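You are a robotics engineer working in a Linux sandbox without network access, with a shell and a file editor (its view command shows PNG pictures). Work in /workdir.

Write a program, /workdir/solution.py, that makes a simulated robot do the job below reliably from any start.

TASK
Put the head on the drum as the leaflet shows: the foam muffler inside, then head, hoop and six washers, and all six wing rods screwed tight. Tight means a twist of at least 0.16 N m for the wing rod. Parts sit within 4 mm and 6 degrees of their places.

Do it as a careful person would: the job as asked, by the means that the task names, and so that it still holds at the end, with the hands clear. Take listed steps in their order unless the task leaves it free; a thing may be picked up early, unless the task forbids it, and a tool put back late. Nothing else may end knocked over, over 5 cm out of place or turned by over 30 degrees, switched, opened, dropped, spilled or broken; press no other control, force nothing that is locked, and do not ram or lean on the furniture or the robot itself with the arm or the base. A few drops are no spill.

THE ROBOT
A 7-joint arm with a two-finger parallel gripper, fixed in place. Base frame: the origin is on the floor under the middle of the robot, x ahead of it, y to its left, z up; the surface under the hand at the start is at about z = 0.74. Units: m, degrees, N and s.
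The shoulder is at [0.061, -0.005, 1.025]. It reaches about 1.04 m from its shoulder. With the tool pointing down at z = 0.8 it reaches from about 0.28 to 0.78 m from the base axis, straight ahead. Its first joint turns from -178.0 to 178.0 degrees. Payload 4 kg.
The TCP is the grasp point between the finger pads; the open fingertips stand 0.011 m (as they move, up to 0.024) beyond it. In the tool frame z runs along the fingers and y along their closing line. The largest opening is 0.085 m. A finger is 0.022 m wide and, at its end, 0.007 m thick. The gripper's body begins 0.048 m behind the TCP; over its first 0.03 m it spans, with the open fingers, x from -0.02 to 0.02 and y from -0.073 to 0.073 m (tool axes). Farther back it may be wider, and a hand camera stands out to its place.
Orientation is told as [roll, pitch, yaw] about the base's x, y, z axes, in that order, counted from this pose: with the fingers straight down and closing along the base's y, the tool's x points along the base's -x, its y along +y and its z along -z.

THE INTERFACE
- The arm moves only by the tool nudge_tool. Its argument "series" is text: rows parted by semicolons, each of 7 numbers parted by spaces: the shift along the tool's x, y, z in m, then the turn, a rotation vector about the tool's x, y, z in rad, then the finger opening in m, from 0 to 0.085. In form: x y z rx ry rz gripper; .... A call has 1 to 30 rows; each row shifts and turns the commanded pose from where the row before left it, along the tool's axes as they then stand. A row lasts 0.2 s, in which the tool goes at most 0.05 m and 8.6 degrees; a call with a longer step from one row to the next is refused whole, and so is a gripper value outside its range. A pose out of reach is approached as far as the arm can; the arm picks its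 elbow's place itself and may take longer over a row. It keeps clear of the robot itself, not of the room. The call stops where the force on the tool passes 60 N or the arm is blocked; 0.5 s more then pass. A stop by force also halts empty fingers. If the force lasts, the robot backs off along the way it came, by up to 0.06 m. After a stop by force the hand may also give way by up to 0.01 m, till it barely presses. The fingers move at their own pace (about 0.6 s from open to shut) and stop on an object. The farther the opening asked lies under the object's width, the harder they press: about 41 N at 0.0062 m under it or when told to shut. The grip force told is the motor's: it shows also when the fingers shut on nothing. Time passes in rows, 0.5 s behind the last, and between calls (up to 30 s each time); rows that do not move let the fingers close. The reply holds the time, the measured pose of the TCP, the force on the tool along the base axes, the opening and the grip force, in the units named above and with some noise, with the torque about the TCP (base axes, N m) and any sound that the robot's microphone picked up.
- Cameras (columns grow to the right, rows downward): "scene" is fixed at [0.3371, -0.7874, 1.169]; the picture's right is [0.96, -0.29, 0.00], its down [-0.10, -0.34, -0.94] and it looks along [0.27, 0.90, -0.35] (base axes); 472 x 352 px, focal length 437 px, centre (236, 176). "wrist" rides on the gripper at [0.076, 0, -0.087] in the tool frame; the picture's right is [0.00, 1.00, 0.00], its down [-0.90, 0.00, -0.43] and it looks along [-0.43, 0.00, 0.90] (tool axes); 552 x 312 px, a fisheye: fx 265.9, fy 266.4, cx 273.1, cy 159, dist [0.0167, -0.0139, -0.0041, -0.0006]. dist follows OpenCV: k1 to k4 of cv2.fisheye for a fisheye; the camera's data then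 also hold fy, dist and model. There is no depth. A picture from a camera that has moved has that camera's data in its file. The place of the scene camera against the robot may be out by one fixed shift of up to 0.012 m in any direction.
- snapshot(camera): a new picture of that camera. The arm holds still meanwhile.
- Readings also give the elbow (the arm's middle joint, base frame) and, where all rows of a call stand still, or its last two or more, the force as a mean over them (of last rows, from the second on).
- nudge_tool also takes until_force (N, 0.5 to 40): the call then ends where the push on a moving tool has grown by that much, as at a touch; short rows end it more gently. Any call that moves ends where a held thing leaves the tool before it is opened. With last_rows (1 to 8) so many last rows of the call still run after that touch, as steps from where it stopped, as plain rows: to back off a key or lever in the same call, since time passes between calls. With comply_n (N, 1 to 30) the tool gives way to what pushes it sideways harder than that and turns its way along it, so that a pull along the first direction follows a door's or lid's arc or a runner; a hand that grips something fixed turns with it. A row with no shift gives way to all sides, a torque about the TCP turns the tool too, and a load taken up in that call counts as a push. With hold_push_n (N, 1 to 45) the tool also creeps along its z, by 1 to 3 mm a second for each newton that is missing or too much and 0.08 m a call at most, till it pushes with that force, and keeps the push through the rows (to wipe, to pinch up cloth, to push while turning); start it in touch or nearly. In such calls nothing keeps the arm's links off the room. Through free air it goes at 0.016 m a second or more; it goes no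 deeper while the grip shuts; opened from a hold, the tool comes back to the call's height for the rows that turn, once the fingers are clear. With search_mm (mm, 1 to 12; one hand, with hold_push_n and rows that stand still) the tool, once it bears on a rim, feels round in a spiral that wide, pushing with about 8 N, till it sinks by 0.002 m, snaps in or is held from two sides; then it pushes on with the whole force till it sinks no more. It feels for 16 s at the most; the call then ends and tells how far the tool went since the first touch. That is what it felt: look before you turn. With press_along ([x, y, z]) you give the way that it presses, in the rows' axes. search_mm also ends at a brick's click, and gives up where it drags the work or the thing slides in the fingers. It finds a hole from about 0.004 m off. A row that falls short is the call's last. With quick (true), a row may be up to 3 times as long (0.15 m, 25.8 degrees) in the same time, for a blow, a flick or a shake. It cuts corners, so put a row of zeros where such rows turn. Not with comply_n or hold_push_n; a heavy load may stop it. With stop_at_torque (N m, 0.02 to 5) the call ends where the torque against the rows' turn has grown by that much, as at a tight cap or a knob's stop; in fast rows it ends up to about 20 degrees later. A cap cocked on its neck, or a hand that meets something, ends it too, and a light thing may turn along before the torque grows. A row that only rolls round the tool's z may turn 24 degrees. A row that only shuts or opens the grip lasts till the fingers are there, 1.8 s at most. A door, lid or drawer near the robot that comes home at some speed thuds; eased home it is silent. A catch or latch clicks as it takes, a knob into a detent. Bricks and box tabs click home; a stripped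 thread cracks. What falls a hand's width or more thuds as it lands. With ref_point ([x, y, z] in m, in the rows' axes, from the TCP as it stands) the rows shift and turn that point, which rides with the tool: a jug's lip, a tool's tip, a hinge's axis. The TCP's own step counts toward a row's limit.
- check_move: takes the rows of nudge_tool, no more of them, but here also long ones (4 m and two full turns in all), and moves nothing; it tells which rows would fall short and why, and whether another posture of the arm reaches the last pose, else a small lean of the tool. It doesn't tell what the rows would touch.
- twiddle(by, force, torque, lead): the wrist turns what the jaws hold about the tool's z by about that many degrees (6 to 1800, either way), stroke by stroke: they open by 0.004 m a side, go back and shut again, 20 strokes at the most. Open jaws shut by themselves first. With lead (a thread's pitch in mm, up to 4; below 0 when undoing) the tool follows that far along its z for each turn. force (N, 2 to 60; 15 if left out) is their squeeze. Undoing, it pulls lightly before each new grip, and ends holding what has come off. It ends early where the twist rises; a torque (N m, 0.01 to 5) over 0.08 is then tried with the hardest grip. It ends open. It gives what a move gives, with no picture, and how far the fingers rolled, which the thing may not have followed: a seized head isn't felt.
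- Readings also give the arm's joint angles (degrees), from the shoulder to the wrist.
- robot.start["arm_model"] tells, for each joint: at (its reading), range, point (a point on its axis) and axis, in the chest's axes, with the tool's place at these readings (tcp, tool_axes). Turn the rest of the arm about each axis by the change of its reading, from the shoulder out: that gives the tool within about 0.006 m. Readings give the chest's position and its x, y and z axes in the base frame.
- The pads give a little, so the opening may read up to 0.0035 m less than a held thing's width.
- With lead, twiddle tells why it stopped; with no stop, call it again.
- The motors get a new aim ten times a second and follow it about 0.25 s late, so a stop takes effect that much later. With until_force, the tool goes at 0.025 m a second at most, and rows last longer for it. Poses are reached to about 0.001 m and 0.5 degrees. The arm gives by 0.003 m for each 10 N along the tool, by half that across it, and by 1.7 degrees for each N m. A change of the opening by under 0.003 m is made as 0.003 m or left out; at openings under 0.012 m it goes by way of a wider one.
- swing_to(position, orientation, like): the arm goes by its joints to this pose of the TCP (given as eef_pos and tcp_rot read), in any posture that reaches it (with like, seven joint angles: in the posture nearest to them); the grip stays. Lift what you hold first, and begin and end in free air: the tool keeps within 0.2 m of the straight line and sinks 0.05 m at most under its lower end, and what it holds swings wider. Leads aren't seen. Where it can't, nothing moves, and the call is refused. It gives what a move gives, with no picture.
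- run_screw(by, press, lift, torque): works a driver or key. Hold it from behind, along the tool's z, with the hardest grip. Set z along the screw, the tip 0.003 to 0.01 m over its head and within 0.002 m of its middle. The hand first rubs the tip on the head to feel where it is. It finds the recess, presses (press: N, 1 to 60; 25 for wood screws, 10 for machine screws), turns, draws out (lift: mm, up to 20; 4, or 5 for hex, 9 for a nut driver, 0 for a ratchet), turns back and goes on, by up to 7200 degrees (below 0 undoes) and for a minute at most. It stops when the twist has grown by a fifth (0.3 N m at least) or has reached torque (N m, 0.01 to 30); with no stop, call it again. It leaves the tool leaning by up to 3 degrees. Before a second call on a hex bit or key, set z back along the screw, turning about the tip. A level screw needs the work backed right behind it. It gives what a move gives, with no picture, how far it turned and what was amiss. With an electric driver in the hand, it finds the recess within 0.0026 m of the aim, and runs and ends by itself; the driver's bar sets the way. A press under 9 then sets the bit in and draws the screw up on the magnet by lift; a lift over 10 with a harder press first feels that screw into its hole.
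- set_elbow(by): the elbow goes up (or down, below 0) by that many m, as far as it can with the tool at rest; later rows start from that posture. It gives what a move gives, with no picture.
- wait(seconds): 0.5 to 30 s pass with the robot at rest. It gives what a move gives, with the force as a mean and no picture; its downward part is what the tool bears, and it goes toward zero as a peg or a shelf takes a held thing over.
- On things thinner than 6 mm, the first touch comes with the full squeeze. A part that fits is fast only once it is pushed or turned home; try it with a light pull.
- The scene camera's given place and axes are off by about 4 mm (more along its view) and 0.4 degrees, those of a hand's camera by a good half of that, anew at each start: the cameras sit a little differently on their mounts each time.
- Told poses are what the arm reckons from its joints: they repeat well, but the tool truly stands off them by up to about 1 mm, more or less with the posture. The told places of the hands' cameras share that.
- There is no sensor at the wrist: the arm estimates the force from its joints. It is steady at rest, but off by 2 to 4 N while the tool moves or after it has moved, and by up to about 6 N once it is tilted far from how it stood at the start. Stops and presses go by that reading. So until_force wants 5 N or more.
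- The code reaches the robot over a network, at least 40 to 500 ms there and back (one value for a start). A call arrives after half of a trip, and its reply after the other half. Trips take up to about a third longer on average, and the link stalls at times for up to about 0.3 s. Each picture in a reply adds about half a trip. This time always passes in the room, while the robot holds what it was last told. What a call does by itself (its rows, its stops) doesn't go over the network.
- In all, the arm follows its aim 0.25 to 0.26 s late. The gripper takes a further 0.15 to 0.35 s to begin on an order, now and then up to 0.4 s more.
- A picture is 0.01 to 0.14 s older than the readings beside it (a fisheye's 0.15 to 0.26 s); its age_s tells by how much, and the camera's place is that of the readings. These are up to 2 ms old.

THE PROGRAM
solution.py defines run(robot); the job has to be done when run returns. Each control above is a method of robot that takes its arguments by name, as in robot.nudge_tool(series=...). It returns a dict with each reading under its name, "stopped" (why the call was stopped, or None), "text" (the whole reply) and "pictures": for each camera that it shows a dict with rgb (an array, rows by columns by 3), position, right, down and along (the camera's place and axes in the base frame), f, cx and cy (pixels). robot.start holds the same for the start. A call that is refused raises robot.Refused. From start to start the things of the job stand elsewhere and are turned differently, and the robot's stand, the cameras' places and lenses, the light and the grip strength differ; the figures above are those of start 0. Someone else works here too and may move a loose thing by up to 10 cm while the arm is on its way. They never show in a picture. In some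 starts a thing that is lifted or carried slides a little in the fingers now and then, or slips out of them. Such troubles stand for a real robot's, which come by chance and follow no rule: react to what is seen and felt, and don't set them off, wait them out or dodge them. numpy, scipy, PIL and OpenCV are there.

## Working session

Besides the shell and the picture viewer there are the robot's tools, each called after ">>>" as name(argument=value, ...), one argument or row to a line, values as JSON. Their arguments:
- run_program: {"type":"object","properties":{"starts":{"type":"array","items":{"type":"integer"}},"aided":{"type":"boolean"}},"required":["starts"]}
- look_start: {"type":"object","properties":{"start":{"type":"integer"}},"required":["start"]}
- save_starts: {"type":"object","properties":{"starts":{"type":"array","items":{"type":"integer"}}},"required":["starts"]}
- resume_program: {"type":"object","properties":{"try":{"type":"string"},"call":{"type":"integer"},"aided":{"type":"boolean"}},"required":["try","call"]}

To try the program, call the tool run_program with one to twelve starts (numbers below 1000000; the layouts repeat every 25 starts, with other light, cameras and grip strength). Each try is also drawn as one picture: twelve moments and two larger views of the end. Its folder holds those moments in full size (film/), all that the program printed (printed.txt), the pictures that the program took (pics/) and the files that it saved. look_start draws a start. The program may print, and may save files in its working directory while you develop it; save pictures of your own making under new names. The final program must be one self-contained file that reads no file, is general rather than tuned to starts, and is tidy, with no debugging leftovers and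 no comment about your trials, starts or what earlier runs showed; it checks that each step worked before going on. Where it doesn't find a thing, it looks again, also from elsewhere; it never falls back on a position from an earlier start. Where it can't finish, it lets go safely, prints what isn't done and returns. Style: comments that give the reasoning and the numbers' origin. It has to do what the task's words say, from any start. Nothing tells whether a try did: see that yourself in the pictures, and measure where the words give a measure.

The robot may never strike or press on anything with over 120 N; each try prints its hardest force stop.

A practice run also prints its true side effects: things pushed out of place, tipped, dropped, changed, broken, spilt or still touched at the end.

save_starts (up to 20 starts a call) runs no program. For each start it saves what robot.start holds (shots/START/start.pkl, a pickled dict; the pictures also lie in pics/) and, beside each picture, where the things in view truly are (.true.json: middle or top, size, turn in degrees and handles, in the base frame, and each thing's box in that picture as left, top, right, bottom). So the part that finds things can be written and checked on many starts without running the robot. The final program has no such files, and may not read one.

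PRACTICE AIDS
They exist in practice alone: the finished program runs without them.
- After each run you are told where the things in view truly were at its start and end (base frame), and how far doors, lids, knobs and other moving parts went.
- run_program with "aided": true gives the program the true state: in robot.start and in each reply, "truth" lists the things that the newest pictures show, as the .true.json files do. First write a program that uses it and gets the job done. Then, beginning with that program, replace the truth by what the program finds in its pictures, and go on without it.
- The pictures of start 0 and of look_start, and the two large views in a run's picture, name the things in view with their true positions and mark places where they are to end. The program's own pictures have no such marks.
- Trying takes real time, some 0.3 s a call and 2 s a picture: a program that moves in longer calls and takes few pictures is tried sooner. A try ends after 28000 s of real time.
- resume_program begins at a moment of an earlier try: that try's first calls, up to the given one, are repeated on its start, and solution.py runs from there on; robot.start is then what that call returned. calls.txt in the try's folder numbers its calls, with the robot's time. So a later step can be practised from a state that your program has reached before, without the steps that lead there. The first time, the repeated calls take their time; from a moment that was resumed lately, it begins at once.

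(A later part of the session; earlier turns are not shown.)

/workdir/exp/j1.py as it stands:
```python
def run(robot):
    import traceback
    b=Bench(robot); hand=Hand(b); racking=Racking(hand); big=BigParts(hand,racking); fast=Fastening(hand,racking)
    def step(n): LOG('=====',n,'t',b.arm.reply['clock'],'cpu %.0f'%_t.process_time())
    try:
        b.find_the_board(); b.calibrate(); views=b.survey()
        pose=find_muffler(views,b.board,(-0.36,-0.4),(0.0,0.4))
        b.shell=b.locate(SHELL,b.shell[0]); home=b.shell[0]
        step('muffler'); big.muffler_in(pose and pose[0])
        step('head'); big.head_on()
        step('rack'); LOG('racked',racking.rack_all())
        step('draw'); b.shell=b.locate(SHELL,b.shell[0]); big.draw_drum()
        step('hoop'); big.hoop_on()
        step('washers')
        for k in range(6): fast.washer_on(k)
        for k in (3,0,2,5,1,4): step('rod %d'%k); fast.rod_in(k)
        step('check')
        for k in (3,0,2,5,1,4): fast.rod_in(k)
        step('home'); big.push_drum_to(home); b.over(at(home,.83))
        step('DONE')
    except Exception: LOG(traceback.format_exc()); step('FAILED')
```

```bash
cd /workdir; wc -l src/*.py exp/j1.py exp/hooks.py; cat src/a_core.py src/b_solid.py src/c_arm.py
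```

```text
   177 src/a_core.py
   101 src/b_solid.py
   189 src/c_arm.py
   148 src/d_view.py
    60 src/e_board.py
   144 src/f_fit.py
   135 src/g_rods.py
   141 src/h_things.py
   183 src/i_plan.py
   213 src/j_bench.py
    91 src/k_hand.py
   136 src/l_rack.py
   251 src/m_parts.py
   191 src/n_fasten.py
    21 exp/j1.py
    59 exp/hooks.py
  2240 total
from contextlib import contextmanager
from functools import cached_property, lru_cache
from itertools import islice

import cv2
import numpy as np
from scipy import ndimage
from scipy.optimize import least_squares, minimize
from scipy.spatial import cKDTree
from scipy.spatial.transform import Rotation

UP = np.array([0.0, 0.0, 1.0])
DOWN = np.diag([-1.0, 1.0, -1.0])      # tool axes at roll = pitch = yaw = 0
TABLE = 0.74
CAMERA = np.array([0.076, 0.0, -0.087])     # the hand's camera in the tool frame


class Failed(Exception):
    """A step could not be done."""


class Mishap(Failed):
    """A try at a step went wrong in a way that a fresh look and a new try may mend."""


def unit(v):
    v = np.asarray(v, float)
    return v / np.linalg.norm(v)


def turn(axis, degrees):
    return Rotation.from_rotvec(unit(axis) * np.radians(degrees)).as_matrix()


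def heading(degrees):
    return np.array([np.cos(np.radians(degrees)), np.sin(np.radians(degrees)), 0.0])


def bearing(v):
    return float(np.degrees(np.arctan2(v[1], v[0])))


def wrap(degrees, period=360.0):
    return (degrees + period / 2) % period - period / 2


def angle(u, v):
    return float(np.degrees(np.arccos(np.clip(unit(u) @ unit(v), -1, 1))))


def turn_onto(u, v):
    """The least turn that takes one direction to the other."""
    return turn(np.cross(u, v) + 1e-9, angle(u, v))


def turn_between(A, B):
    return float(np.degrees(np.arccos(np.clip((np.trace(A.T @ B) - 1) / 2, -1, 1))))


def at(p, z):
    return np.array([p[0], p[1], z])


def tool(yaw, lean=0.0, roll=0.0):
    """Tool axes: the fingers lean from straight down toward the heading yaw, and the
    camera (at roll 0) is behind them, looking that way too."""
    return turn(UP, yaw) @ turn([0, 1, 0], -lean) @ DOWN @ turn(UP, roll)


def frame(z, y):
    """Axes with the given z, and a y as near as can be to the given one."""
    z = unit(z)
    x = unit(np.cross(y, z))
    return np.column_stack([x, np.cross(z, x), z])


def tip_reach(opening):
    """How far the fingertips stand beyond the TCP. They swing on parallel links, 57.5 mm long,
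    which gives the stated 11 mm when open and 24 mm when shut."""
    return np.sqrt(0.0575 ** 2 - (opening / 2 - 0.0055) ** 2) - 0.033


class Kinematics:
    """The arm's own model, used to choose postures that keep clear of the joint limits."""

    def __init__(self, start):
        model = start["arm_model"]
        chest = np.array(start["chest position"])
        self.zero = np.array(model["at"], float)
        self.limit = np.array(model["range"], float)
        self.points = np.array(model["point"]) + chest
        self.axes = np.array([unit(a) for a in model["axis"]])
        self.cross = np.array([np.cross(np.eye(3), a) for a in self.axes])
        self.tcp = np.array(model["tcp"]) + chest
        self.tool_axes = Rotation.from_matrix(np.array(model["tool_axes"]).T).as_matrix()

    def forward(self, q):
        """TCP, tool axes, and the place and axis of every joint."""
        R, t = np.eye(3), np.zeros(3)
        points, axes = np.empty((7, 3)), np.empty((7, 3))
        for i, a in enumerate(np.radians(q - self.zero)):
            points[i], axes[i] = R @ self.points[i] + t, R @ self.axes[i]
            K = self.cross[i]
            R = R @ (np.eye(3) + np.sin(a) * K + (1 - np.cos(a)) * K @ K)
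            t = points[i] - R @ self.points[i]
        return R @ self.tcp + t, R @ self.tool_axes, points, axes

    def solve(self, p, R, q, swivel=0.05):
        """Damped least squares from q; by default the elbow's swivel (joint 3) is nearly held."""
        q = np.array(q, float)
        weight = np.array([1, 1, swivel, 1, 1, 1, 1])
        for _ in range(40):
            here, axes_now, points, axes = self.forward(q)
            error = np.r_[p - here, 0.3 * Rotation.from_matrix(R @ axes_now.T).as_rotvec()]
            size = np.linalg.norm(error)
            if size < 3e-4:
                return q
            J = np.vstack([np.cross(axes, here - points).T, 0.3 * axes.T]) * weight
            step = weight * (J.T @ np.linalg.solve(J @ J.T + 2e-4 * np.eye(6), error))
            q += np.degrees(step * min(1.0, 0.5 / np.abs(step).max()))
        return None

    def margin(self, q):
        """Degrees left to the nearest joint limit; a nearly straight elbow counts as one."""
        return min(np.min(q - self.limit[:, 0]), np.min(self.limit[:, 1] - q), q[3] - 12)

    def awkward(self, q):
        """How much a posture is to be avoided: near a limit, with the elbow swung out or low, or the
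        wrist turned over or nearly straight."""
        return (3 * max(25 - self.margin(q), 0) + 0.8 * abs(q[2]) + 2 * max(q[1] - 80, 0)
                + 0.6 * max(abs(q[4]) - 90, 0) + 2 * max(20 - abs(q[5]), 0))

    def track(self, q, poses):
        """The posture that rows through these poses end in, for the arm follows them with the least
        motion of its joints; None if that runs into a limit."""
        least = min(2, self.margin(q) - 1)
        for p, R in poses:
            q = self.solve(p, R, q, swivel=1)
            if q is None or self.margin(q) < least:
                return None
        return q

    def postures(self, p, R):
        """Elbow-up postures that reach the pose, with either bend of the wrist."""
        wrist = p - 0.31 * R[:, 2]
        found = []
        for swivel in (0, 25, -25, 55, -55):
            seed = [bearing(wrist - self.points[0]) + 0.5 * swivel, 40, swivel, 80, 0, 0, 0]
            q = self.aim_wrist(wrist, R, np.array(seed, float))
            q = None if q is None else self.solve(p, R, q)
            if q is None:
                continue
            for flip in (0, 1):
                other = wrap(q + flip * np.array([0, 0, 0, 0, 180, -2 * q[5], 180]))
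                other = self.solve(p, R, other)
                if other is not None and self.margin(wrap(other)) > 0:
                    found.append(wrap(other))
        return found

    def aim_wrist(self, wrist, R, q):
        """A first guess: joints 1, 2 and 4 bring the wrist there, 5 to 7 give the orientation."""
        for _ in range(15):
            _, _, points, axes = self.forward(q)
            error = wrist - points[5]
            if np.linalg.norm(error) < 0.004:
                break
            J = np.cross(axes[[0, 1, 3]], points[5] - points[[0, 1, 3]]).T
            step = J.T @ np.linalg.solve(J @ J.T + 1e-3 * np.eye(3), error)
            q[[0, 1, 3]] += np.degrees(step * min(1.0, 0.4 / np.abs(step).max()))
        else:
            if np.linalg.norm(error) > 0.02:
                return None
        _, straight, _, axes = self.forward(q)
        basis = frame(axes[4], axes[5])
        a, b, c = Rotation.from_matrix(basis.T @ R @ straight.T @ basis).as_euler("ZYZ", degrees=True)
        q[4:] = a, b, c * np.sign(axes[4] @ axes[6])
        return q


# ---------------------------------------------------------------------------- solids

class Box:
    def __init__(self, centre, axes, half):
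        self.centre, self.axes, self.half = np.array(centre), axes, np.array(half)
        self.reach = np.linalg.norm(half)

    def distance(self, points):
        d = np.abs((points - self.centre) @ self.axes) - self.half
        return np.linalg.norm(np.maximum(d, 0), axis=-1) + np.minimum(d.max(-1), 0)

    def entry(self, eye, rays):
        """How far along each ray from the eye the box begins; 9 where the ray misses it."""
        start, way = (eye - self.centre) @ self.axes, rays @ self.axes + 1e-12
        a, b = (-self.half - start) / way, (self.half - start) / way
        enter = np.minimum(a, b).max(-1)
        return np.where((enter < np.maximum(a, b).min(-1)) & (enter > 0), enter, 9.0)


class Cylinder:
    """From one end's middle to the other's; with a bore it is a tube."""

    def __init__(self, a, b, radius, bore=None):
        self.centre, self.axis = (a + b) / 2, unit(b - a)
        self.half, self.radius, self.bore = np.linalg.norm(b - a) / 2, radius, bore
        self.reach = np.hypot(self.half, radius)

    def distance(self, points):
        v = points - self.centre
        h = v @ self.axis
        r = np.sqrt(np.maximum((v * v).sum(-1) - h * h, 0))
        across = r - self.radius if self.bore is None else np.maximum(r - self.radius, self.bore - r)
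        along = np.abs(h) - self.half
        return np.hypot(np.maximum(across, 0), np.maximum(along, 0)) + np.minimum(np.maximum(across, along), 0)

    def entry(self, eye, rays):
        """How far along each ray from the eye the cylinder begins; 9 where the ray misses it."""
        axes = frame(self.axis, [0.6, 0.7, 0.1])
        start, way = (eye - self.centre) @ axes, rays @ axes + 1e-12
        flat = (way[..., :2] ** 2).sum(-1)
        nearest = -(way[..., :2] @ start[:2]) / flat
        chord = nearest ** 2 - (start[:2] @ start[:2] - self.radius ** 2) / flat
        a, b = (-self.half - start[2]) / way[..., 2], (self.half - start[2]) / way[..., 2]
        enter = np.maximum(nearest - np.sqrt(np.abs(chord)), np.minimum(a, b))
        leave = np.minimum(nearest + np.sqrt(np.abs(chord)), np.maximum(a, b))
        return np.where((chord > 0) & (enter < leave) & (enter > 0), enter, 9.0)


class Heap:
    """A shapeless thing, as a cloud of balls."""

    def __init__(self, points, radius):
        self.tree, self.radius, self.centre = cKDTree(points), radius, points.mean(0)
        self.reach = np.linalg.norm(points - self.centre, axis=1).max() + radius

    def distance(self, points):
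        return np.minimum(self.tree.query(points, distance_upper_bound=0.08)[0], 0.08) - self.radius


def post(p, low, high, radius, bore=None):
    return Cylinder(at(p, low), at(p, high), radius, bore)


@lru_cache(None)
def hand_shape(opening):
    """The hand as balls (x, y, z, radius) in the tool frame. The fingertips are bare points of
    their surface; the rest, measured off pictures of the hand, is a little too big."""
    tip, h = tip_reach(opening), opening / 2
    balls = []
    for back, thick in ((0, .007), (.004, .007), (.008, .007), (.013, .008), (.019, .009), (.026, .012),
                        (.0375, .020)):
        balls += [(x, side * y, tip - back, 0) for x in np.linspace(-.011, .011, 6)
                  for y in (h, h + thick) for side in (-1, 1)]
    for back, wide in ((.047, .031), (.059, .041), (.072, .052), (.087, .063), (.104, .063)):
        outer = min(h + wide, .075)
        balls += [(x, y, tip - back, .009) for x in (-.012, .012)
                  for y in np.linspace(.009 - outer, outer - .009, 7) if back > .06 or abs(y) > h + .008]
    balls += [(0, 0, z, .05) for z in np.arange(-.115, -.33, -.03)]
    balls += [(.078, y, -.095, .022) for y in (-.008, .008)] + [(.055, 0, -.115, .022)]
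    balls += [(.055, y, -.175, .032) for y in (-.02, .02)]
    return np.array(balls)


TIP_CORNERS = [0, 1, 2, 3, 20, 21, 22, 23]      # among the hand's balls


def gaps(points, radii, solids):
    """The least gap between a group of balls (the last axis but one) and the table or the solids."""
    gap = (points[..., 2] - radii).min(-1) - TABLE
    low, high = points.reshape(-1, 3).min(0), points.reshape(-1, 3).max(0)
    for solid in solids:
        if np.linalg.norm(solid.centre - np.clip(solid.centre, low, high)) < solid.reach + 0.08:
            gap = np.minimum(gap, (solid.distance(points) - radii).min(-1))
    return gap


def clearance(p, R, balls, solids):
    """The gap that balls riding with a tool at this pose, or at each of many poses, keep to the solids."""
    return gaps(p[..., None, :] + balls[:, :3] @ np.swapaxes(R, -1, -2), balls[:, 3], solids)


# ---------------------------------------------------------------------------- the arm

class Arm:
    """Moves the tool to poses given in the base frame."""

    def __init__(self, robot):
        self.robot = robot
        self.kin = Kinematics(robot.start)
        self.read(robot.start)
        self.grip = min(self.opening, 0.085)
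        self.load = np.zeros((0, 4))        # what the hand holds, as balls in the tool frame
        self.rebase()

    def read(self, reply):
        self.reply = reply
        self.p = np.array(reply["eef_pos"], float)
        self.R = Rotation.from_euler("xyz", reply["tcp_rot"], degrees=True).as_matrix() @ DOWN
        self.q = np.array(reply["joint angles"], float)
        self.force = np.array(reply["wrist_force"], float)
        self.opening = reply["opening"]
        self.stopped = reply["stopped"]
        return reply

    def rebase(self):
        """Rows count from the commanded pose, which is not told: take the measured one for it."""
        self.aim_p, self.aim_R, self.samples = self.p, self.R, 1

    def refine(self, at_most=4):
        """In free air the arm comes to rest within about 0.7 mm of its commanded pose, now on this
        side and now on that, so a running mean of the readings finds that pose."""
        self.samples = min(self.samples + 1, at_most)
        spin = Rotation.from_matrix(self.aim_R.T @ self.R).as_rotvec()
        self.aim_p = self.aim_p + (self.p - self.aim_p) / self.samples
        self.aim_R = self.aim_R @ Rotation.from_rotvec(spin / self.samples).as_matrix()

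    def send(self, rows, **options):
        for i in range(0, len(rows), 30):
            series = "; ".join(" ".join("%.6f" % x for x in row) for row in rows[i:i + 30])
            self.read(self.robot.nudge_tool(series=series, **options))
            if self.stopped:
                break

    def rows(self, poses, step=0.045, twist=8.0):
        """Straight legs through the poses, cut into rows of at most this step (m) and twist (degrees)."""
        rows, p0, R0 = [], self.aim_p, self.aim_R
        for p, R in poses:
            shift, spin = p - p0, Rotation.from_matrix(R0.T @ R).as_rotvec()
            n = int(np.ceil(max(np.linalg.norm(shift) / step, np.degrees(np.linalg.norm(spin)) / twist, 1)))
            for i in range(n):
                axes = R0 @ Rotation.from_rotvec(spin * i / n).as_matrix()
                rows.append([*(axes.T @ shift / n), *(spin / n), self.grip])
            p0, R0 = p, R
        return rows

    def follow(self, poses, step=0.045, twist=8.0, **options):
        """Goes through the poses; True if nothing stopped it."""
        self.send(self.rows(poses, step, twist), **options)
        self.aim_p, self.aim_R = poses[-1]
        if self.stopped or "hold_push_n" in options:
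            self.rebase()
        return not self.stopped

    def move(self, p, R=None, **options):
        return self.follow([(np.array(p, float), self.aim_R if R is None else R)], **options)

    def shift(self, by, **options):
        return self.move(self.aim_p + by, **options)

    def roll(self, degrees, advance=0.0, **options):
        """Turns about the tool's z, as fast as rows may, and goes so far along it."""
        n = int(abs(degrees) / 23) + 1
        self.send([[0, 0, advance / n, 0, 0, np.radians(degrees) / n, self.grip]] * n, **options)
        self.aim_p, self.aim_R = self.aim_p + advance * self.aim_R[:, 2], self.aim_R @ turn(UP, degrees)
        if self.stopped:
            self.rebase()

    def rest(self, seconds=0.5):
        self.read(self.robot.wait(seconds=seconds))

    def set_grip(self, opening):
        self.grip = float(np.clip(opening, 0, 0.085))
        self.send([[0, 0, 0, 0, 0, 0, self.grip]])
        return self.opening

    def arrived(self):
        return np.linalg.norm(self.p - self.aim_p) < 0.004 and turn_between(self.R, self.aim_R) < 2.5

    def strain(self, q):
        return 0.2 * np.abs(q - self.q).max() + self.kin.awkward(q)

    def postures(self, p, R):
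        """The postures that have a pose in comfortable reach, best first."""
        return sorted([q for q in self.kin.postures(p, R) if self.kin.margin(q) > 6], key=self.strain)

    def reaches(self, p, R):
        return bool(self.postures(p, R))

    def raised(self, p, R, q, height):
        """The pose lifted to that height, and drawn in toward the shoulder or pushed out from it if reach
        calls for that, with its posture."""
        inward = unit(at(self.kin.points[1] - p, 0))
        for draw in sorted(np.arange(-0.1, 0.2, 0.02), key=abs):
            there = at(p, max(height, p[2])) + inward * draw
            posture = self.kin.solve(there, R, q)
            if posture is not None and self.kin.margin(posture) > min(3, self.kin.margin(q) - 1):
                return there, posture
        return p, q

    def sweep(self, first, last):
        """The poses that the tool takes when all joints go evenly from one posture to another."""
        poses = [self.kin.forward(first + (last - first) * t)[:2] for t in np.linspace(0, 1, 41)]
        step, twist = (0.03, 5.5) if len(self.load) else (0.042, 7.6)
        pace = np.cumsum([0] + [max(np.linalg.norm(p - o) / step, turn_between(R, O) / twist)
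                                for (o, O), (p, R) in zip(poses, poses[1:])])
        marks = np.interp(np.linspace(0, pace[-1], int(pace[-1]) + 2), pace, np.linspace(0, 1, 41))
        return [self.kin.forward(first + (last - first) * t)[:2] for t in marks]

    def route(self, p, R, goal, solids, heights):
        """Up, across at the first of the heights that is clear of the solids, and down to a posture: the
        poses on the way and the posture over the goal. None if no height is clear."""
        balls = np.vstack([hand_shape(round(max(self.grip, self.opening), 3)), self.load])
        for height in heights:
            up, first = self.raised(self.aim_p, self.aim_R, self.q, height)
            over, last = self.raised(p, R, goal, height)
            across = self.sweep(first, last)
            if clearance(*map(np.array, zip(*across)), balls, solids).min() > 0.015:
                return [(up, self.aim_R)] + across[1:-1] + [(over, R)], last
        return None

    def swing(self, p, R, goal):
        """Goes by the joints to the pose, in legs so short that the tool strays and sinks less than
        swing_to allows, for then it takes the straight way."""
        def direct(first, last):
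            way = np.array([pose[0] for pose in self.sweep(first, last)])
            return min(way[0, 2], way[-1, 2]) - way[:, 2].min() < 0.03 and \
                np.linalg.norm(way - np.linspace(way[0], way[-1], len(way)), axis=1).max() < 0.12

        for legs in range(1, 9):
            stops = np.linspace(self.q, goal, legs + 1)
            if all(map(direct, stops, stops[1:])):
                break
        for q, (there, axes) in zip(stops[1:], [self.kin.forward(q)[:2] for q in stops[1:-1]] + [(p, R)]):
            angles = Rotation.from_matrix(axes @ DOWN.T @ turn([0, 1, 0], 0.001)).as_euler("xyz", degrees=True)
            try:
                self.read(self.robot.swing_to(position=there.tolist(), orientation=angles.tolist(), like=q.tolist()))
            except self.robot.Refused as refusal:
                raise Mishap("the arm would not swing: %s" % refusal)
            self.aim_p, self.aim_R, self.samples = there, axes, 4
            self.report_trouble()

    def travel(self, p, R, solids):
        """Goes to a pose over the solids: by rows if they lead to a good posture, else by the slower swing."""
        p = np.array(p, float)
        lowest = max(p[2], self.aim_p[2])
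        heights = [lowest] + [h for h in (0.87, 0.90, 0.93, 0.97, 1.01, 1.06, 1.12) if h > lowest + 0.01]
        goals = self.postures(p, R)
        for goal in goals[:4]:
            route = self.route(p, R, goal, solids, heights)
            end = route and self.kin.track(self.q, route[0] + [(p, R)])
            if end is not None and self.kin.awkward(end) < self.kin.awkward(goal) + 25:
                self.follow(route[0])
                self.report_trouble()
                ROWS(self, route, end)
                break
            route = self.route(p, R, goal, solids, [max(lowest, 0.97)] + [h for h in heights[1:] if h > 0.97])
            if route:
                MARK(self)
                self.move(*route[0][0])
                self.report_trouble()
                self.swing(*route[0][-1], route[1])
                SWUNG(self, end)
                break
        else:
            raise Mishap("there is no way to a place" if goals else "a place is out of reach")
        self.refine()
        if np.linalg.norm(p - self.aim_p) > 1e-4:
            self.move(p, R)
            self.report_trouble()
            self.refine()
        if not self.arrived():
            self.rebase()
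            raise Mishap("the arm fell short of a place")

    def report_trouble(self):
        if self.stopped:
            self.rebase()
            raise Mishap("the move was stopped: " + self.stopped)
```

```bash
cd /workdir; cat src/d_view.py src/e_board.py src/f_fit.py src/g_rods.py
```

```text
# ---------------------------------------------------------------------------- pictures

class View:
    """A picture of the hand's fisheye camera. `mount` is what is known of the camera's seat error,
    a shift (m) and a turn (rad) in its own axes; `gain` takes out the colour cast; `hand` is the
    tool's pose and opening; `screens` are solids that hide what is behind them."""

    def __init__(self, picture, mount, gain, hand, screens=()):
        self.rgb = np.asarray(picture["rgb"], np.float32) * np.float32(gain)
        self.height, self.width = self.rgb.shape[:2]
        told = np.column_stack([picture["right"], picture["down"], picture["along"]])
        self.told_axes = Rotation.from_matrix(told).as_matrix()
        self.told_origin = np.array(picture["position"], float)
        self.focal = np.array([picture["f"], picture.get("fy", picture["f"])])
        self.centre = np.array([picture["cx"], picture["cy"]])
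        self.k = np.array(picture["dist"], float)
        self.seat(mount)
        self.screens = screens
        self.free = self.clear_of_hand(*hand)
        self.smooth = cv2.GaussianBlur(self.rgb, (0, 0), 0.7)
        # Logarithms make colours and contrasts the same in light and shade; the 8 tames the noise in the dark.
        self.log = np.log(self.smooth + 8)
        self.warm = self.log[..., 0] - self.log[..., 1]
        self.blue = self.log[..., 2] - self.log[..., 1]

    def clear_of_hand(self, p, R, opening):
        """The pixels that show neither the fingers nor the lens's black corners."""
        rows, columns = np.mgrid[:self.height, :self.width]
        off_axis = np.hypot(columns - self.centre[0], rows - self.centre[1]) / self.focal[0]
        free = (off_axis < 1.08).astype(np.uint8)
        balls = hand_shape(round(opening, 3))
        for side in (-1, 1):
            finger = balls[(side * balls[:, 1] > opening / 2 - 1e-3) & (balls[:, 2] > -0.06)]
            for part in (finger[finger[:, 3] == 0], finger[finger[:, 2] < tip_reach(opening) - 0.037]):
                outline = cv2.convexHull(self.project(p + part[:, :3] @ R.T).astype(np.int32))
                cv2.fillConvexPoly(free, outline, 0)
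        return cv2.erode(free, np.ones((13, 13)), borderValue=0).astype(np.float32)

    def seat(self, mount):
        self.origin = self.told_origin + self.told_axes @ mount[:3]
        self.axes = self.told_axes @ Rotation.from_rotvec(mount[3:6]).as_matrix()

    def bend(self, theta):
        t = theta * theta
        return theta * (1 + t * (self.k[0] + t * (self.k[1] + t * (self.k[2] + t * self.k[3]))))

    def project(self, points):
        c = (np.asarray(points) - self.origin) @ self.axes
        r = np.maximum(np.hypot(c[..., 0], c[..., 1]), 1e-9)
        theta = np.arctan2(r, c[..., 2])
        radius = self.bend(np.minimum(theta, 1.3)) + 5 * np.maximum(theta - 1.3, 0)
        return self.centre + self.focal * c[..., :2] * (radius / r)[..., None]

    def rays(self, pixels):
        m = (np.asarray(pixels, float) - self.centre) / self.focal
        radius = np.maximum(np.hypot(m[..., 0], m[..., 1]), 1e-9)
        theta = radius.copy()
        for _ in range(6):
            theta = np.minimum(theta + radius - self.bend(theta), 1.4)
        c = np.concatenate([m * (np.sin(theta) / radius)[..., None], np.cos(theta)[..., None]], -1)
        return c @ self.axes.T

    def on_level(self, pixels, z):
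        d = self.rays(pixels)
        return self.origin + d * ((z - self.origin[2]) / np.minimum(d[..., 2], -1e-3))[..., None]

    def sample(self, image, pixels):
        """The image's values at these pixels, interpolated; zero outside."""
        flat = np.asarray(pixels, np.float32).reshape(-1, 2)
        padded = np.zeros((len(flat) // 1000 + 1, 1000, 2), np.float32)     # OpenCV wants a picture's shape
        padded.reshape(-1, 2)[:len(flat)] = flat
        values = cv2.remap(np.asarray(image, np.float32), padded, None, cv2.INTER_LINEAR)
        return values.reshape(-1, *image.shape[2:])[:len(flat)].reshape(np.shape(pixels)[:-1] + image.shape[2:])

    @cached_property
    def depth(self):
        """How far off each pixel's sight line meets a screen, as far as 1 m; 0 where the hand is."""
        rows, columns = np.mgrid[:self.height:2, :self.width:2] + 0.5
        rays = self.rays(np.dstack([columns, rows]))
        depth = np.min([np.ones(rows.shape)] + [solid.entry(self.origin, rays) for solid in self.screens], 0)
        return np.float32(depth).repeat(2, 0).repeat(2, 1)[:self.height, :self.width] * self.free

    def shows(self, points, pixels):
        """Which of the points are in the picture, and hidden neither by the hand nor by a screen."""
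        return np.linalg.norm(points - self.origin, axis=-1) < self.sample(self.depth, pixels) + 0.004

    # Colour classes, as log(red / green) and log(blue / green) after the cast is taken out:
    # table -0.21, -0.24; wood 0.18, -0.35; foam 0.13, -0.65; washers 0.9, -0.2; shirt 0.6, -0.5.
    @cached_property
    def red(self):
        return np.minimum(self.warm + self.blue, 0.45) * (self.blue < 0.2)

    @cached_property
    def dark(self):
        return -self.log[..., 1]

    @cached_property
    def greyness(self):
        """Zero for the table, for wood and for their blends; 0.3 for black, white and steel."""
        return self.blue + 0.316 + 0.244 * self.warm

    @cached_property
    def steel(self):
        return np.clip((self.greyness - 0.13) / 0.1, -1, 1)

    @cached_property
    def foam(self):
        yellow = np.minimum((-self.blue - 1.3 * self.warm - 0.25) / 0.15, (self.warm + 0.06) / 0.06)
        return np.clip(yellow, 0, 1)

    @cached_property
    def cloth(self):
        return np.float32(self.warm > 0.42)

    @cached_property
    def rod(self):
        """How much each pixel looks like part of a wing rod (0 to 1): greyer than the ground about it, as
        black as only a wing is, or a thin warm streak, the steel shank, on the green table."""
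        grey = self.greyness
        ground = np.float32((self.green() | self.wood()) & (self.free > 0) & (grey < 0.16))
        usual = cv2.GaussianBlur(grey * ground, (0, 0), 12) / (cv2.GaussianBlur(ground, (0, 0), 12) + 1e-4)
        value = self.smooth.max(2)
        light = np.median(value[ground > 0]) if ground.any() else 100
        dent = cv2.morphologyEx(self.log[..., 1], cv2.MORPH_BLACKHAT, np.ones((29, 29)))
        black = np.minimum((dent - 0.3) / 0.4, (0.45 - value / light) / 0.15)
        behind = cv2.morphologyEx(self.warm, cv2.MORPH_OPEN, np.ones((13, 13)))
        streak = (self.warm - behind - 0.06) / 0.12 * (behind < -0.08)
        rod = np.clip(np.max([(grey - usual - 0.03) / 0.12, black, streak], 0), 0, 1)
        # Anything too wide for a wing is something else: the drum head, a cloth, the floor.
        wide = cv2.morphologyEx(cv2.blur(rod, (5, 5)), cv2.MORPH_OPEN, np.ones((45, 45)))
        return np.clip(rod - cv2.dilate(wide, np.ones((9, 9))), 0, 1) * (self.blue < 0.2) * (self.warm < 0.45)

    def green(self):
        return (self.warm < -0.08) & (self.blue < -0.08)

    def wood(self):
        return (self.warm > 0.05) & (self.warm < 0.36) & (self.blue < -0.18) & (self.blue > -0.52)


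def colour_gain(rgb):
    """Channel gains that give the green table its usual colour."""
    pixels = cv2.blur(np.asarray(rgb, np.float32), (5, 5)).reshape(-1, 3)
    table = pixels[(pixels[:, 1] > 1.1 * pixels[:, [0, 2]].max(1)) & (pixels[:, 1] > 60)]
    if len(table) < 2000:
        return np.ones(3)
    return np.array([0.795, 1.0, 0.77]) / np.median(table / table[:, 1:2], axis=0)


# ---------------------------------------------------------------------------- the work board

class Board:
    """The work board and its fixtures. Its frame has a pointing away from the robot and b to the
    left; all sizes were measured off calibrated pictures."""
    TOP, HALF = 0.754, np.array([0.165, 0.435])
    RACK_TOP, STRIP_TOP, ROW = 0.792, 0.770, -0.142

    def __init__(self, x, y, yaw):
        self.origin, self.yaw, self.axes = np.array([x, y, 0.0]), yaw, turn(UP, yaw)
        self.rack_holes = [self.place(self.ROW, 0.17 + 0.047 * k, self.RACK_TOP) for k in range(6)]
        self.washer_seats = [self.place(self.ROW, -0.18 - 0.045 * k, self.STRIP_TOP) for k in range(6)]
        self.rack = self.block(-0.157, -0.127, 0.15, 0.425, self.RACK_TOP)
        self.solids = [self.block(-0.165, 0.165, -0.435, 0.435, self.TOP), self.rack,
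                       self.block(-0.157, -0.127, -0.42, -0.165, self.STRIP_TOP),
                       post(self.place(0.022, 0.295), TABLE, 0.798, 0.06)]      # the head's pedestal
        self.leaflet = self.block(0.19, 0.40, -0.21, 0.21, 1.0)

    def place(self, a, b, z=0.0):
        return self.origin + self.axes @ [a, b, z]

    def moved(self, dx, dy, degrees):
        return Board(self.origin[0] + dx, self.origin[1] + dy, self.yaw + degrees)

    def local(self, points):
        return (points - self.origin) @ self.axes

    def grid(self, corner, far_corner, step, heights):
        a, b, z = np.meshgrid(*[np.arange(low, high, step) for low, high in zip(corner, far_corner)], heights)
        return np.column_stack([a.ravel(), b.ravel(), z.ravel()]) @ self.axes.T + self.origin

    def block(self, a0, a1, b0, b1, top):
        return Box(self.place((a0 + a1) / 2, (b0 + b1) / 2, (TABLE + top) / 2), self.axes,
                   [(a1 - a0) / 2, (b1 - b0) / 2, (top - TABLE) / 2])


def find_board(views):
    """Lays the board's outline over a bird's-eye map of wood against table. Gives the best board and
    the share of its outline that the pictures bear out."""
    cell = 0.006
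    x, y = np.meshgrid(np.arange(-0.5, 1.4, cell), np.arange(-1.3, 1.3, cell), indexing="ij")
    votes = np.zeros(x.shape, np.float32)
    for view in views:
        pixels = view.project(np.stack([x, y, np.full(x.shape, Board.TOP)], -1))
        votes += view.sample((1.0 * view.wood() - view.green()) * view.free, pixels)
    votes = np.clip(votes, -1, 1)
    u, v = np.meshgrid(*[np.arange(-85, 86) * cell] * 2, indexing="ij")
    best = (-np.inf, None)
    for yaw in np.arange(-90, 90, 2.0):
        c, s = heading(yaw)[:2]
        outside = np.maximum(np.abs(c * u + s * v) - Board.HALF[0], np.abs(c * v - s * u) - Board.HALF[1])
        stencil = np.float32(-np.clip(outside / cell, -1, 1) * (np.abs(outside) < 0.035))
        score = cv2.filter2D(votes, -1, stencil, borderType=cv2.BORDER_CONSTANT) / np.abs(stencil).sum()
        i = np.unravel_index(np.argmax(score), score.shape)
        if score[i] > best[0]:
            best = (score[i], (x[i], y[i], yaw))
    share, (x, y, yaw) = best
    return Board(x, y, yaw if heading(yaw)[:2] @ [x, y] > 0 else wrap(yaw + 180)), share


# ---------------------------------------------------------------------------- fitting shapes to pictures

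def ring(radius, z=0.0, centre=(0.0, 0.0), n=24):
    t = np.arange(n) * 2 * np.pi / n
    return np.column_stack([centre[0] + radius * np.cos(t), centre[1] + radius * np.sin(t), np.full(n, z)])


def barrel(radius, low, high, n=24):
    return np.vstack([ring(radius, low, n=n), ring(radius, high, n=n)])


class Shape:
    """What a thing looks like: convex parts in its own frame, and the paint (a channel of View) that is
    high on it. Of a solid only the common outline of the parts shows, else each part's own; outlines
    nearer to its axis than `core` are left out."""

    def __init__(self, parts, paint=None, solid=True, core=0.0):
        self.parts, self.paint, self.solid, self.core = parts, paint, solid, core


def outline(view, shape, p, R):
    """Visible points along the shape's outline, in its frame, with their outward normals in the picture."""
    hulls, points, normals, owner = [], [], [], []
    for k, part in enumerate(shape.parts):
        pixels = view.project(p + part @ R.T)
        order = cv2.convexHull(pixels.astype(np.float32), returnPoints=False).ravel()
        order = np.append(order, order[0])
        sides = np.diff(pixels[order], axis=0)
        lengths = np.hypot(*sides.T) + 1e-9
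        outward = sides[:, ::-1] * [1, -1] / lengths[:, None]
        hulls.append((outward, (outward * pixels[order[:-1]]).sum(1)))
        walked = np.cumsum(lengths)
        marks = np.linspace(0, walked[-1], int(np.clip(walked[-1] / 2.5, 8, 120)), endpoint=False)
        i = np.searchsorted(walked, marks, side="right")
        back = ((walked[i] - marks) / lengths[i])[:, None]
        points.append(part[order[i]] * back + part[order[i + 1]] * (1 - back))
        normals.append(outward[i])
        owner.append(np.full(len(i), k))
    points, normals, owner = np.vstack(points), np.vstack(normals), np.concatenate(owner)
    world = p + points @ R.T
    pixels = view.project(world)
    keep = view.shows(world, pixels) & (np.hypot(points[:, 0], points[:, 1]) >= shape.core)
    if shape.solid:
        for k, (outward, offsets) in enumerate(hulls):
            keep &= (owner == k) | (((pixels + 1.5 * normals) @ outward.T - offsets).max(1) > 0)
    return points[keep], normals[keep]


def edges_near(view, paint, pixels, normals, span):
    """For each outline point, how far out along its normal the clearest edge lies, and how clear it is
    (0 to 1). A paint is a channel that is high inside the body; without one, any change of colour counts."""
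    steps = np.arange(-span - 1, span + 1.1, 0.5)
    profile = view.sample(getattr(view, paint or "smooth"), pixels[:, None] + normals[:, None] * steps[:, None])
    drop = profile[:, :-4] - profile[:, 4:]
    if paint:
        drop = np.maximum(drop, 0)
    else:
        drop = np.linalg.norm(drop, axis=-1) / (profile.mean((1, 2))[:, None] + 20)
    steps = steps[2:-2]
    peaks = np.zeros(drop.shape, bool)
    peaks[:, 1:-1] = (drop[:, 1:-1] >= drop[:, :-2]) & (drop[:, 1:-1] > drop[:, 2:])
    merit = peaks * drop / (drop + 0.25) * np.exp(-0.5 * (steps / span) ** 2)
    i, rows = np.clip(merit.argmax(1), 1, len(steps) - 2), np.arange(len(drop))
    before, top, after = drop[rows, i - 1], drop[rows, i], drop[rows, i + 1]
    fine = 0.25 * (after - before) / np.maximum(2 * top - before - after, 1e-6)
    return steps[i] + np.clip(fine, -0.25, 0.25), peaks[rows, i] * np.clip(top / 0.15 - 0.4, 0, 1)


def fit(views, shape, p, R, play, spans=(5, 3, 2, 2)):
    """Pulls a shape's outline onto the edges in the pictures, searching so many pixels to either side in
    each round. The paint tells which edge is meant, but misplaces it by a pixel, so the narrow rounds do
    without. `play` is how far the guess may be out along and about the base axes (m, degrees; 0 holds it).
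    Gives the pose and the share of the visible outline that lies on an edge."""
    scale = np.r_[play[:3], np.radians(play[3:])]
    x, share = np.zeros(6), 0.0

    def pose(x):
        return p + x[:3] * scale[:3], Rotation.from_rotvec(x[3:] * scale[3:]).as_matrix() @ R

    for span in spans:
        here, axes = pose(x)
        slopes, misses, clear = [], [], []
        for view in views:
            points, normals = outline(view, shape, here, axes)
            if not len(points):
                continue
            arms = points @ axes.T
            pixels = view.project(here + arms)
            miss, clearness = edges_near(view, shape.paint if span > 2 else None, pixels, normals, span)
            push = np.stack([((view.project(here + arms + 1e-4 * e) - pixels) * normals).sum(1) / 1e-4
                             for e in np.eye(3)], 1)
            slopes.append(np.hstack([push, np.cross(arms, push)]) * scale)
            misses.append(miss)
            clear.append(clearness)
        if sum(map(len, misses)) < 8:
            return p, R, 0.0
        J, miss, clear = np.vstack(slopes), np.concatenate(misses), np.concatenate(clear)
        step = np.zeros(6)
        for width in span * np.array([2.0, 0.8, 0.5, 0.35, 0.3]):
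            # Neighbouring points err together, so each counts as if it were a few pixels unsure.
            weight = 0.3 * clear / (1 + ((miss - J @ step) / width) ** 2) ** 2
            step = np.linalg.solve(J.T @ (J * weight[:, None]) + np.eye(6), J.T @ (weight * miss) - x)
        x = x + step
        share = np.mean(clear * (np.abs(miss - J @ step) < 1))
    return (*pose(x), share)


def seek(views, paint, marks, guess, reach, yaws, lifts):
    """Slides, turns and lifts a pattern of marks (x, y, z, weight) within reach of the guess to where it
    gathers most paint."""
    steps = np.arange(-reach, reach + 0.001, 0.003)
    grid = guess + np.array([(x, y, z) for x in steps for y in steps for z in lifts])
    images = [cv2.GaussianBlur(getattr(view, paint), (0, 0), 1.5) * view.free for view in views]
    scores = np.zeros((len(yaws), len(grid)))
    for score, yaw in zip(scores, yaws):
        points = grid[:, None] + marks[:, :3] @ turn(UP, yaw).T
        for view, image in zip(views, images):
            score += view.sample(image, view.project(points)) @ marks[:, 3]
    k, i = np.unravel_index(np.argmax(scores), scores.shape)
    return grid[i], turn(UP, yaws[k])


def votes(views, images, points):
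    """The mean of the images over the pictures that show each point. Near pictures count more, and one
    picture alone is held in doubt."""
    total, weights = np.zeros(len(points)), np.zeros(len(points))
    for view, image in zip(views, images):
        pixels = view.project(points)
        weight = view.shows(points, pixels) * 0.06 / ((points - view.origin) ** 2).sum(1)
        total += weight * view.sample(image, pixels)
        weights += weight
    return total / (weights + 1)


def peaks(points, scores, least, apart):
    """The best-scoring points, no two nearer than `apart`."""
    points = points[scores > least][np.argsort(-scores[scores > least])]
    found = []
    while len(points):
        found.append(points[0])
        points = points[np.linalg.norm(points - points[0], axis=1) > apart]
    return found


# ---------------------------------------------------------------------------- finding the wing rods

class Rod:
    """A wing rod. Its frame sits in the middle of the wing, with z toward the tip and x along the wing.
    The wing is 32 x 7 mm and reaches from z = -7 to 9 mm, then come a neck, a collar and the shank."""
    TOP, COLLAR, TIP = -0.007, 0.023, 0.058
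    SHAPE = Shape([np.array([(sx * x, sy * 0.0035, z) for sx in (-1, 1) for sy in (-1, 1) for x, z in
                             ((0.0145, -0.007), (0.016, -0.005), (0.016, 0.0035), (0.0145, 0.0055), (0.005, 0.009))]),
                   barrel(0.0038, 0.009, 0.02, 12), barrel(0.0063, 0.02, COLLAR, 12),
                   np.vstack([barrel(0.00225, COLLAR, 0.054, 12), ring(0.001, TIP, n=6)])], "rod")
    STEM_SHAPE = Shape(SHAPE.parts[2:], "rod")
    # Balls that fill the wing and the stem.
    WING = np.array([(x, y, z, 0.0015) for x in np.linspace(-0.0135, 0.0135, 6) for y in (-0.002, 0.002)
                     for z in (-0.005, -0.0005, 0.004)])
    STEM = np.array([(0, 0, z, 0.004 if z < 0.023 else 0.00225) for z in np.linspace(0.011, 0.056, 16)])
    BALLS = np.vstack([WING, STEM])

    def __init__(self, p, R, hole=None, merit=0.0, share=0.0):
        self.p, self.R, self.hole, self.merit, self.share = p, R, hole, merit, share
        self.axis, self.tip = R[:, 2], p + R[:, 2] * self.TIP
        neck, collar = p + 0.007 * self.axis, p + self.COLLAR * self.axis
        self.solids = [Box(p, R, [0.016, 0.0035, 0.007]), Cylinder(neck, collar, 0.005),
                       Cylinder(collar, self.tip, 0.00225)]

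    def polished(self, views, play):
        p, R, share = fit(views, self.SHAPE, self.p, self.R, play, spans=(3, 2, 2))
        return Rod(p, R, self.hole, self.merit, share)


def rod_merit(views, evidence, places, axes):
    """For rods at these poses: the area (mm2, as a mean over the pictures) of rod-like pixels that each
    would cover, less that of others."""
    points = places[:, None] + Rod.BALLS[:, :3] @ axes.transpose(0, 2, 1)
    n, merit = len(Rod.WING), np.zeros(len(places))
    for view, image in zip(views, evidence):
        sight = np.abs(unit(places.mean(0) - view.origin) @ axes)
        pixels = view.project(points)
        values = view.sample(image, pixels) * view.shows(points, pixels)
        merit += values[:, :n].mean(1) * (sight @ [7 * 14, 32 * 14, 32 * 7])
        merit += values[:, n:] @ Rod.STEM[:, 3] * 6000 * np.sqrt(1.0001 - sight[:, 2] ** 2)
    return merit / len(views)


def loose_rod(views, evidence, spot, solids):
    """The rod that best fits the pictures with its wing near the spot: random tries, narrowed down in
    rounds about the best few of them. Cutting into a solid or floating costs merit."""
    rng = np.random.default_rng(0)
    axes = Rotation.random(1500, rng).as_matrix()
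    axes = axes[(axes[:, 2, 2] < 0.5) & (spot[2] + Rod.TIP * axes[:, 2, 2] > TABLE - 0.008)]
    places = spot + rng.normal(0, 0.002, (len(axes), 3))
    for spread, kept in ((1, 24), (0.8, 16), (0.6, 10), (0.45, 6), (0.3, 4), (0.2, 3), (0.1, 2), (0, 1)):
        gap = clearance(places, axes, Rod.BALLS, solids)
        merit = rod_merit(views, evidence, places, axes) - 20000 * np.maximum(np.abs(gap) - 0.0015, 0)
        best = np.resize(np.argsort(-merit)[:kept], 300)
        size = spread * (np.arange(300) >= kept)[:, None] * rng.uniform(0.3, 1.2, (300, 1))
        places = places[best] + size * rng.normal(0, 0.003, (300, 3))
        axes = axes[best] @ Rotation.from_rotvec(size * rng.normal(0, [0.12, 0.12, 0.5], (300, 3))).as_matrix()
    return Rod(places[0], axes[0], None, merit.max()).polished(views, [0.002] * 3 + [8] * 3)


def standing_rod(views, evidence, place, hole=None):
    """The upright rod that best fits the pictures with its wing at this place."""
    axes = np.array([frame(-UP, heading(yaw)) for yaw in range(0, 180, 5)])
    merit = rod_merit(views, evidence, np.tile(place, (len(axes), 1)), axes)
    return Rod(place, axes[merit.argmax()], hole, merit.max()).polished(views, [0.002, 0.002, 0, 0, 0, 8])


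def rod_evidence(view):
    return (cv2.GaussianBlur(view.rod, (0, 0), 1.0) - 0.4) * view.free


def erase(view, image, rod):
    mask = np.zeros(image.shape, np.uint8)
    for part in Rod.SHAPE.parts:
        cv2.fillConvexPoly(mask, cv2.convexHull(view.project(rod.p + part @ rod.R.T).round().astype(np.int32)), 1)
    image[cv2.dilate(mask, np.ones((5, 5))) > 0] = 0


def seen_hole(view, hole):
    """Where an empty hole of the rack shows in the picture, if it does."""
    if angle(view.origin - hole, UP) < 35:
        p, _, share = fit([view], HOLE, hole, np.eye(3), [0.006, 0.006, 0, 0, 0, 0], (7, 4, 2, 2))
        if share > 0.85 and view.sample(view.free, view.project(p + ring(0.005))).min() > 0.5:
            return p
    return None


def racked_rod(views, evidence, board, k):
    """The rod that stands in this hole of the rack, if any."""
    hole = board.rack_holes[k]
    place = hole + UP * Rod.COLLAR
    near = [i for i, view in enumerate(views) if all(view.shows(p, view.project(p)) for p in place + ring(0.008, n=4))]
    near = sorted(near, key=lambda i: np.linalg.norm(views[i].origin - place))[:4]
    if not near or any(seen_hole(views[i], hole) is not None for i in near):
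        return None
    rod = standing_rod([views[i] for i in near], [evidence[i] for i in near], place, k)
    REJECT(rod, rod.merit > 25 and rod.share > 0.55)
    return rod if rod.merit > 25 and rod.share > 0.55 else None


def find_rods(views, board, corner, far_corner, others):
    """All rods whose wings are in this part of the board's frame and not in one of the other things."""
    evidence, rods = [rod_evidence(view) for view in views], []

    def note(rod):
        rods.append(rod)
        for view, image in zip(views, evidence):
            erase(view, image, rod)

    def blobs(points):
        return votes(views, [cv2.GaussianBlur(image, (0, 0), 3.5) for image in evidence], points)

    for k, hole in enumerate(board.rack_holes):
        if np.all((corner < board.local(hole)[:2]) & (board.local(hole)[:2] < far_corner)):
            rod = racked_rod(views, evidence, board, k)
            if rod is not None:
                note(rod)
    solids = board.solids + others
    points = board.grid(corner, far_corner, 0.004, np.arange(TABLE + 0.004, 0.86, 0.005))
    # A wing is at most half its length off what it rests on, or a neck's length over the rack.
    gap = gaps(points[:, None], 0, board.solids)
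    points = points[(gap > 0.002) & ((gap < 0.018) | (board.rack.distance(points) < 0.03))]
    points = points[gaps(points[:, None], 0, others) > 0.002]
    for spot in peaks(points, blobs(points), 0.05, 0.012)[:40]:
        near = [k for k, view in enumerate(views) if view.shows(spot, view.project(spot))]
        near = sorted(near, key=lambda k: np.linalg.norm(views[k].origin - spot))[:4]
        if len(near) < 2 or blobs(spot[None])[0] < 0.04:        # it was part of a rod found before
            continue
        rod = loose_rod([views[k] for k in near], [evidence[k] for k in near], spot, solids)
        REJECT(rod, rod.merit > 90 and rod.share > 0.42)
        if rod.merit > 90 and rod.share > 0.42:
            note(rod)
    return rods
```

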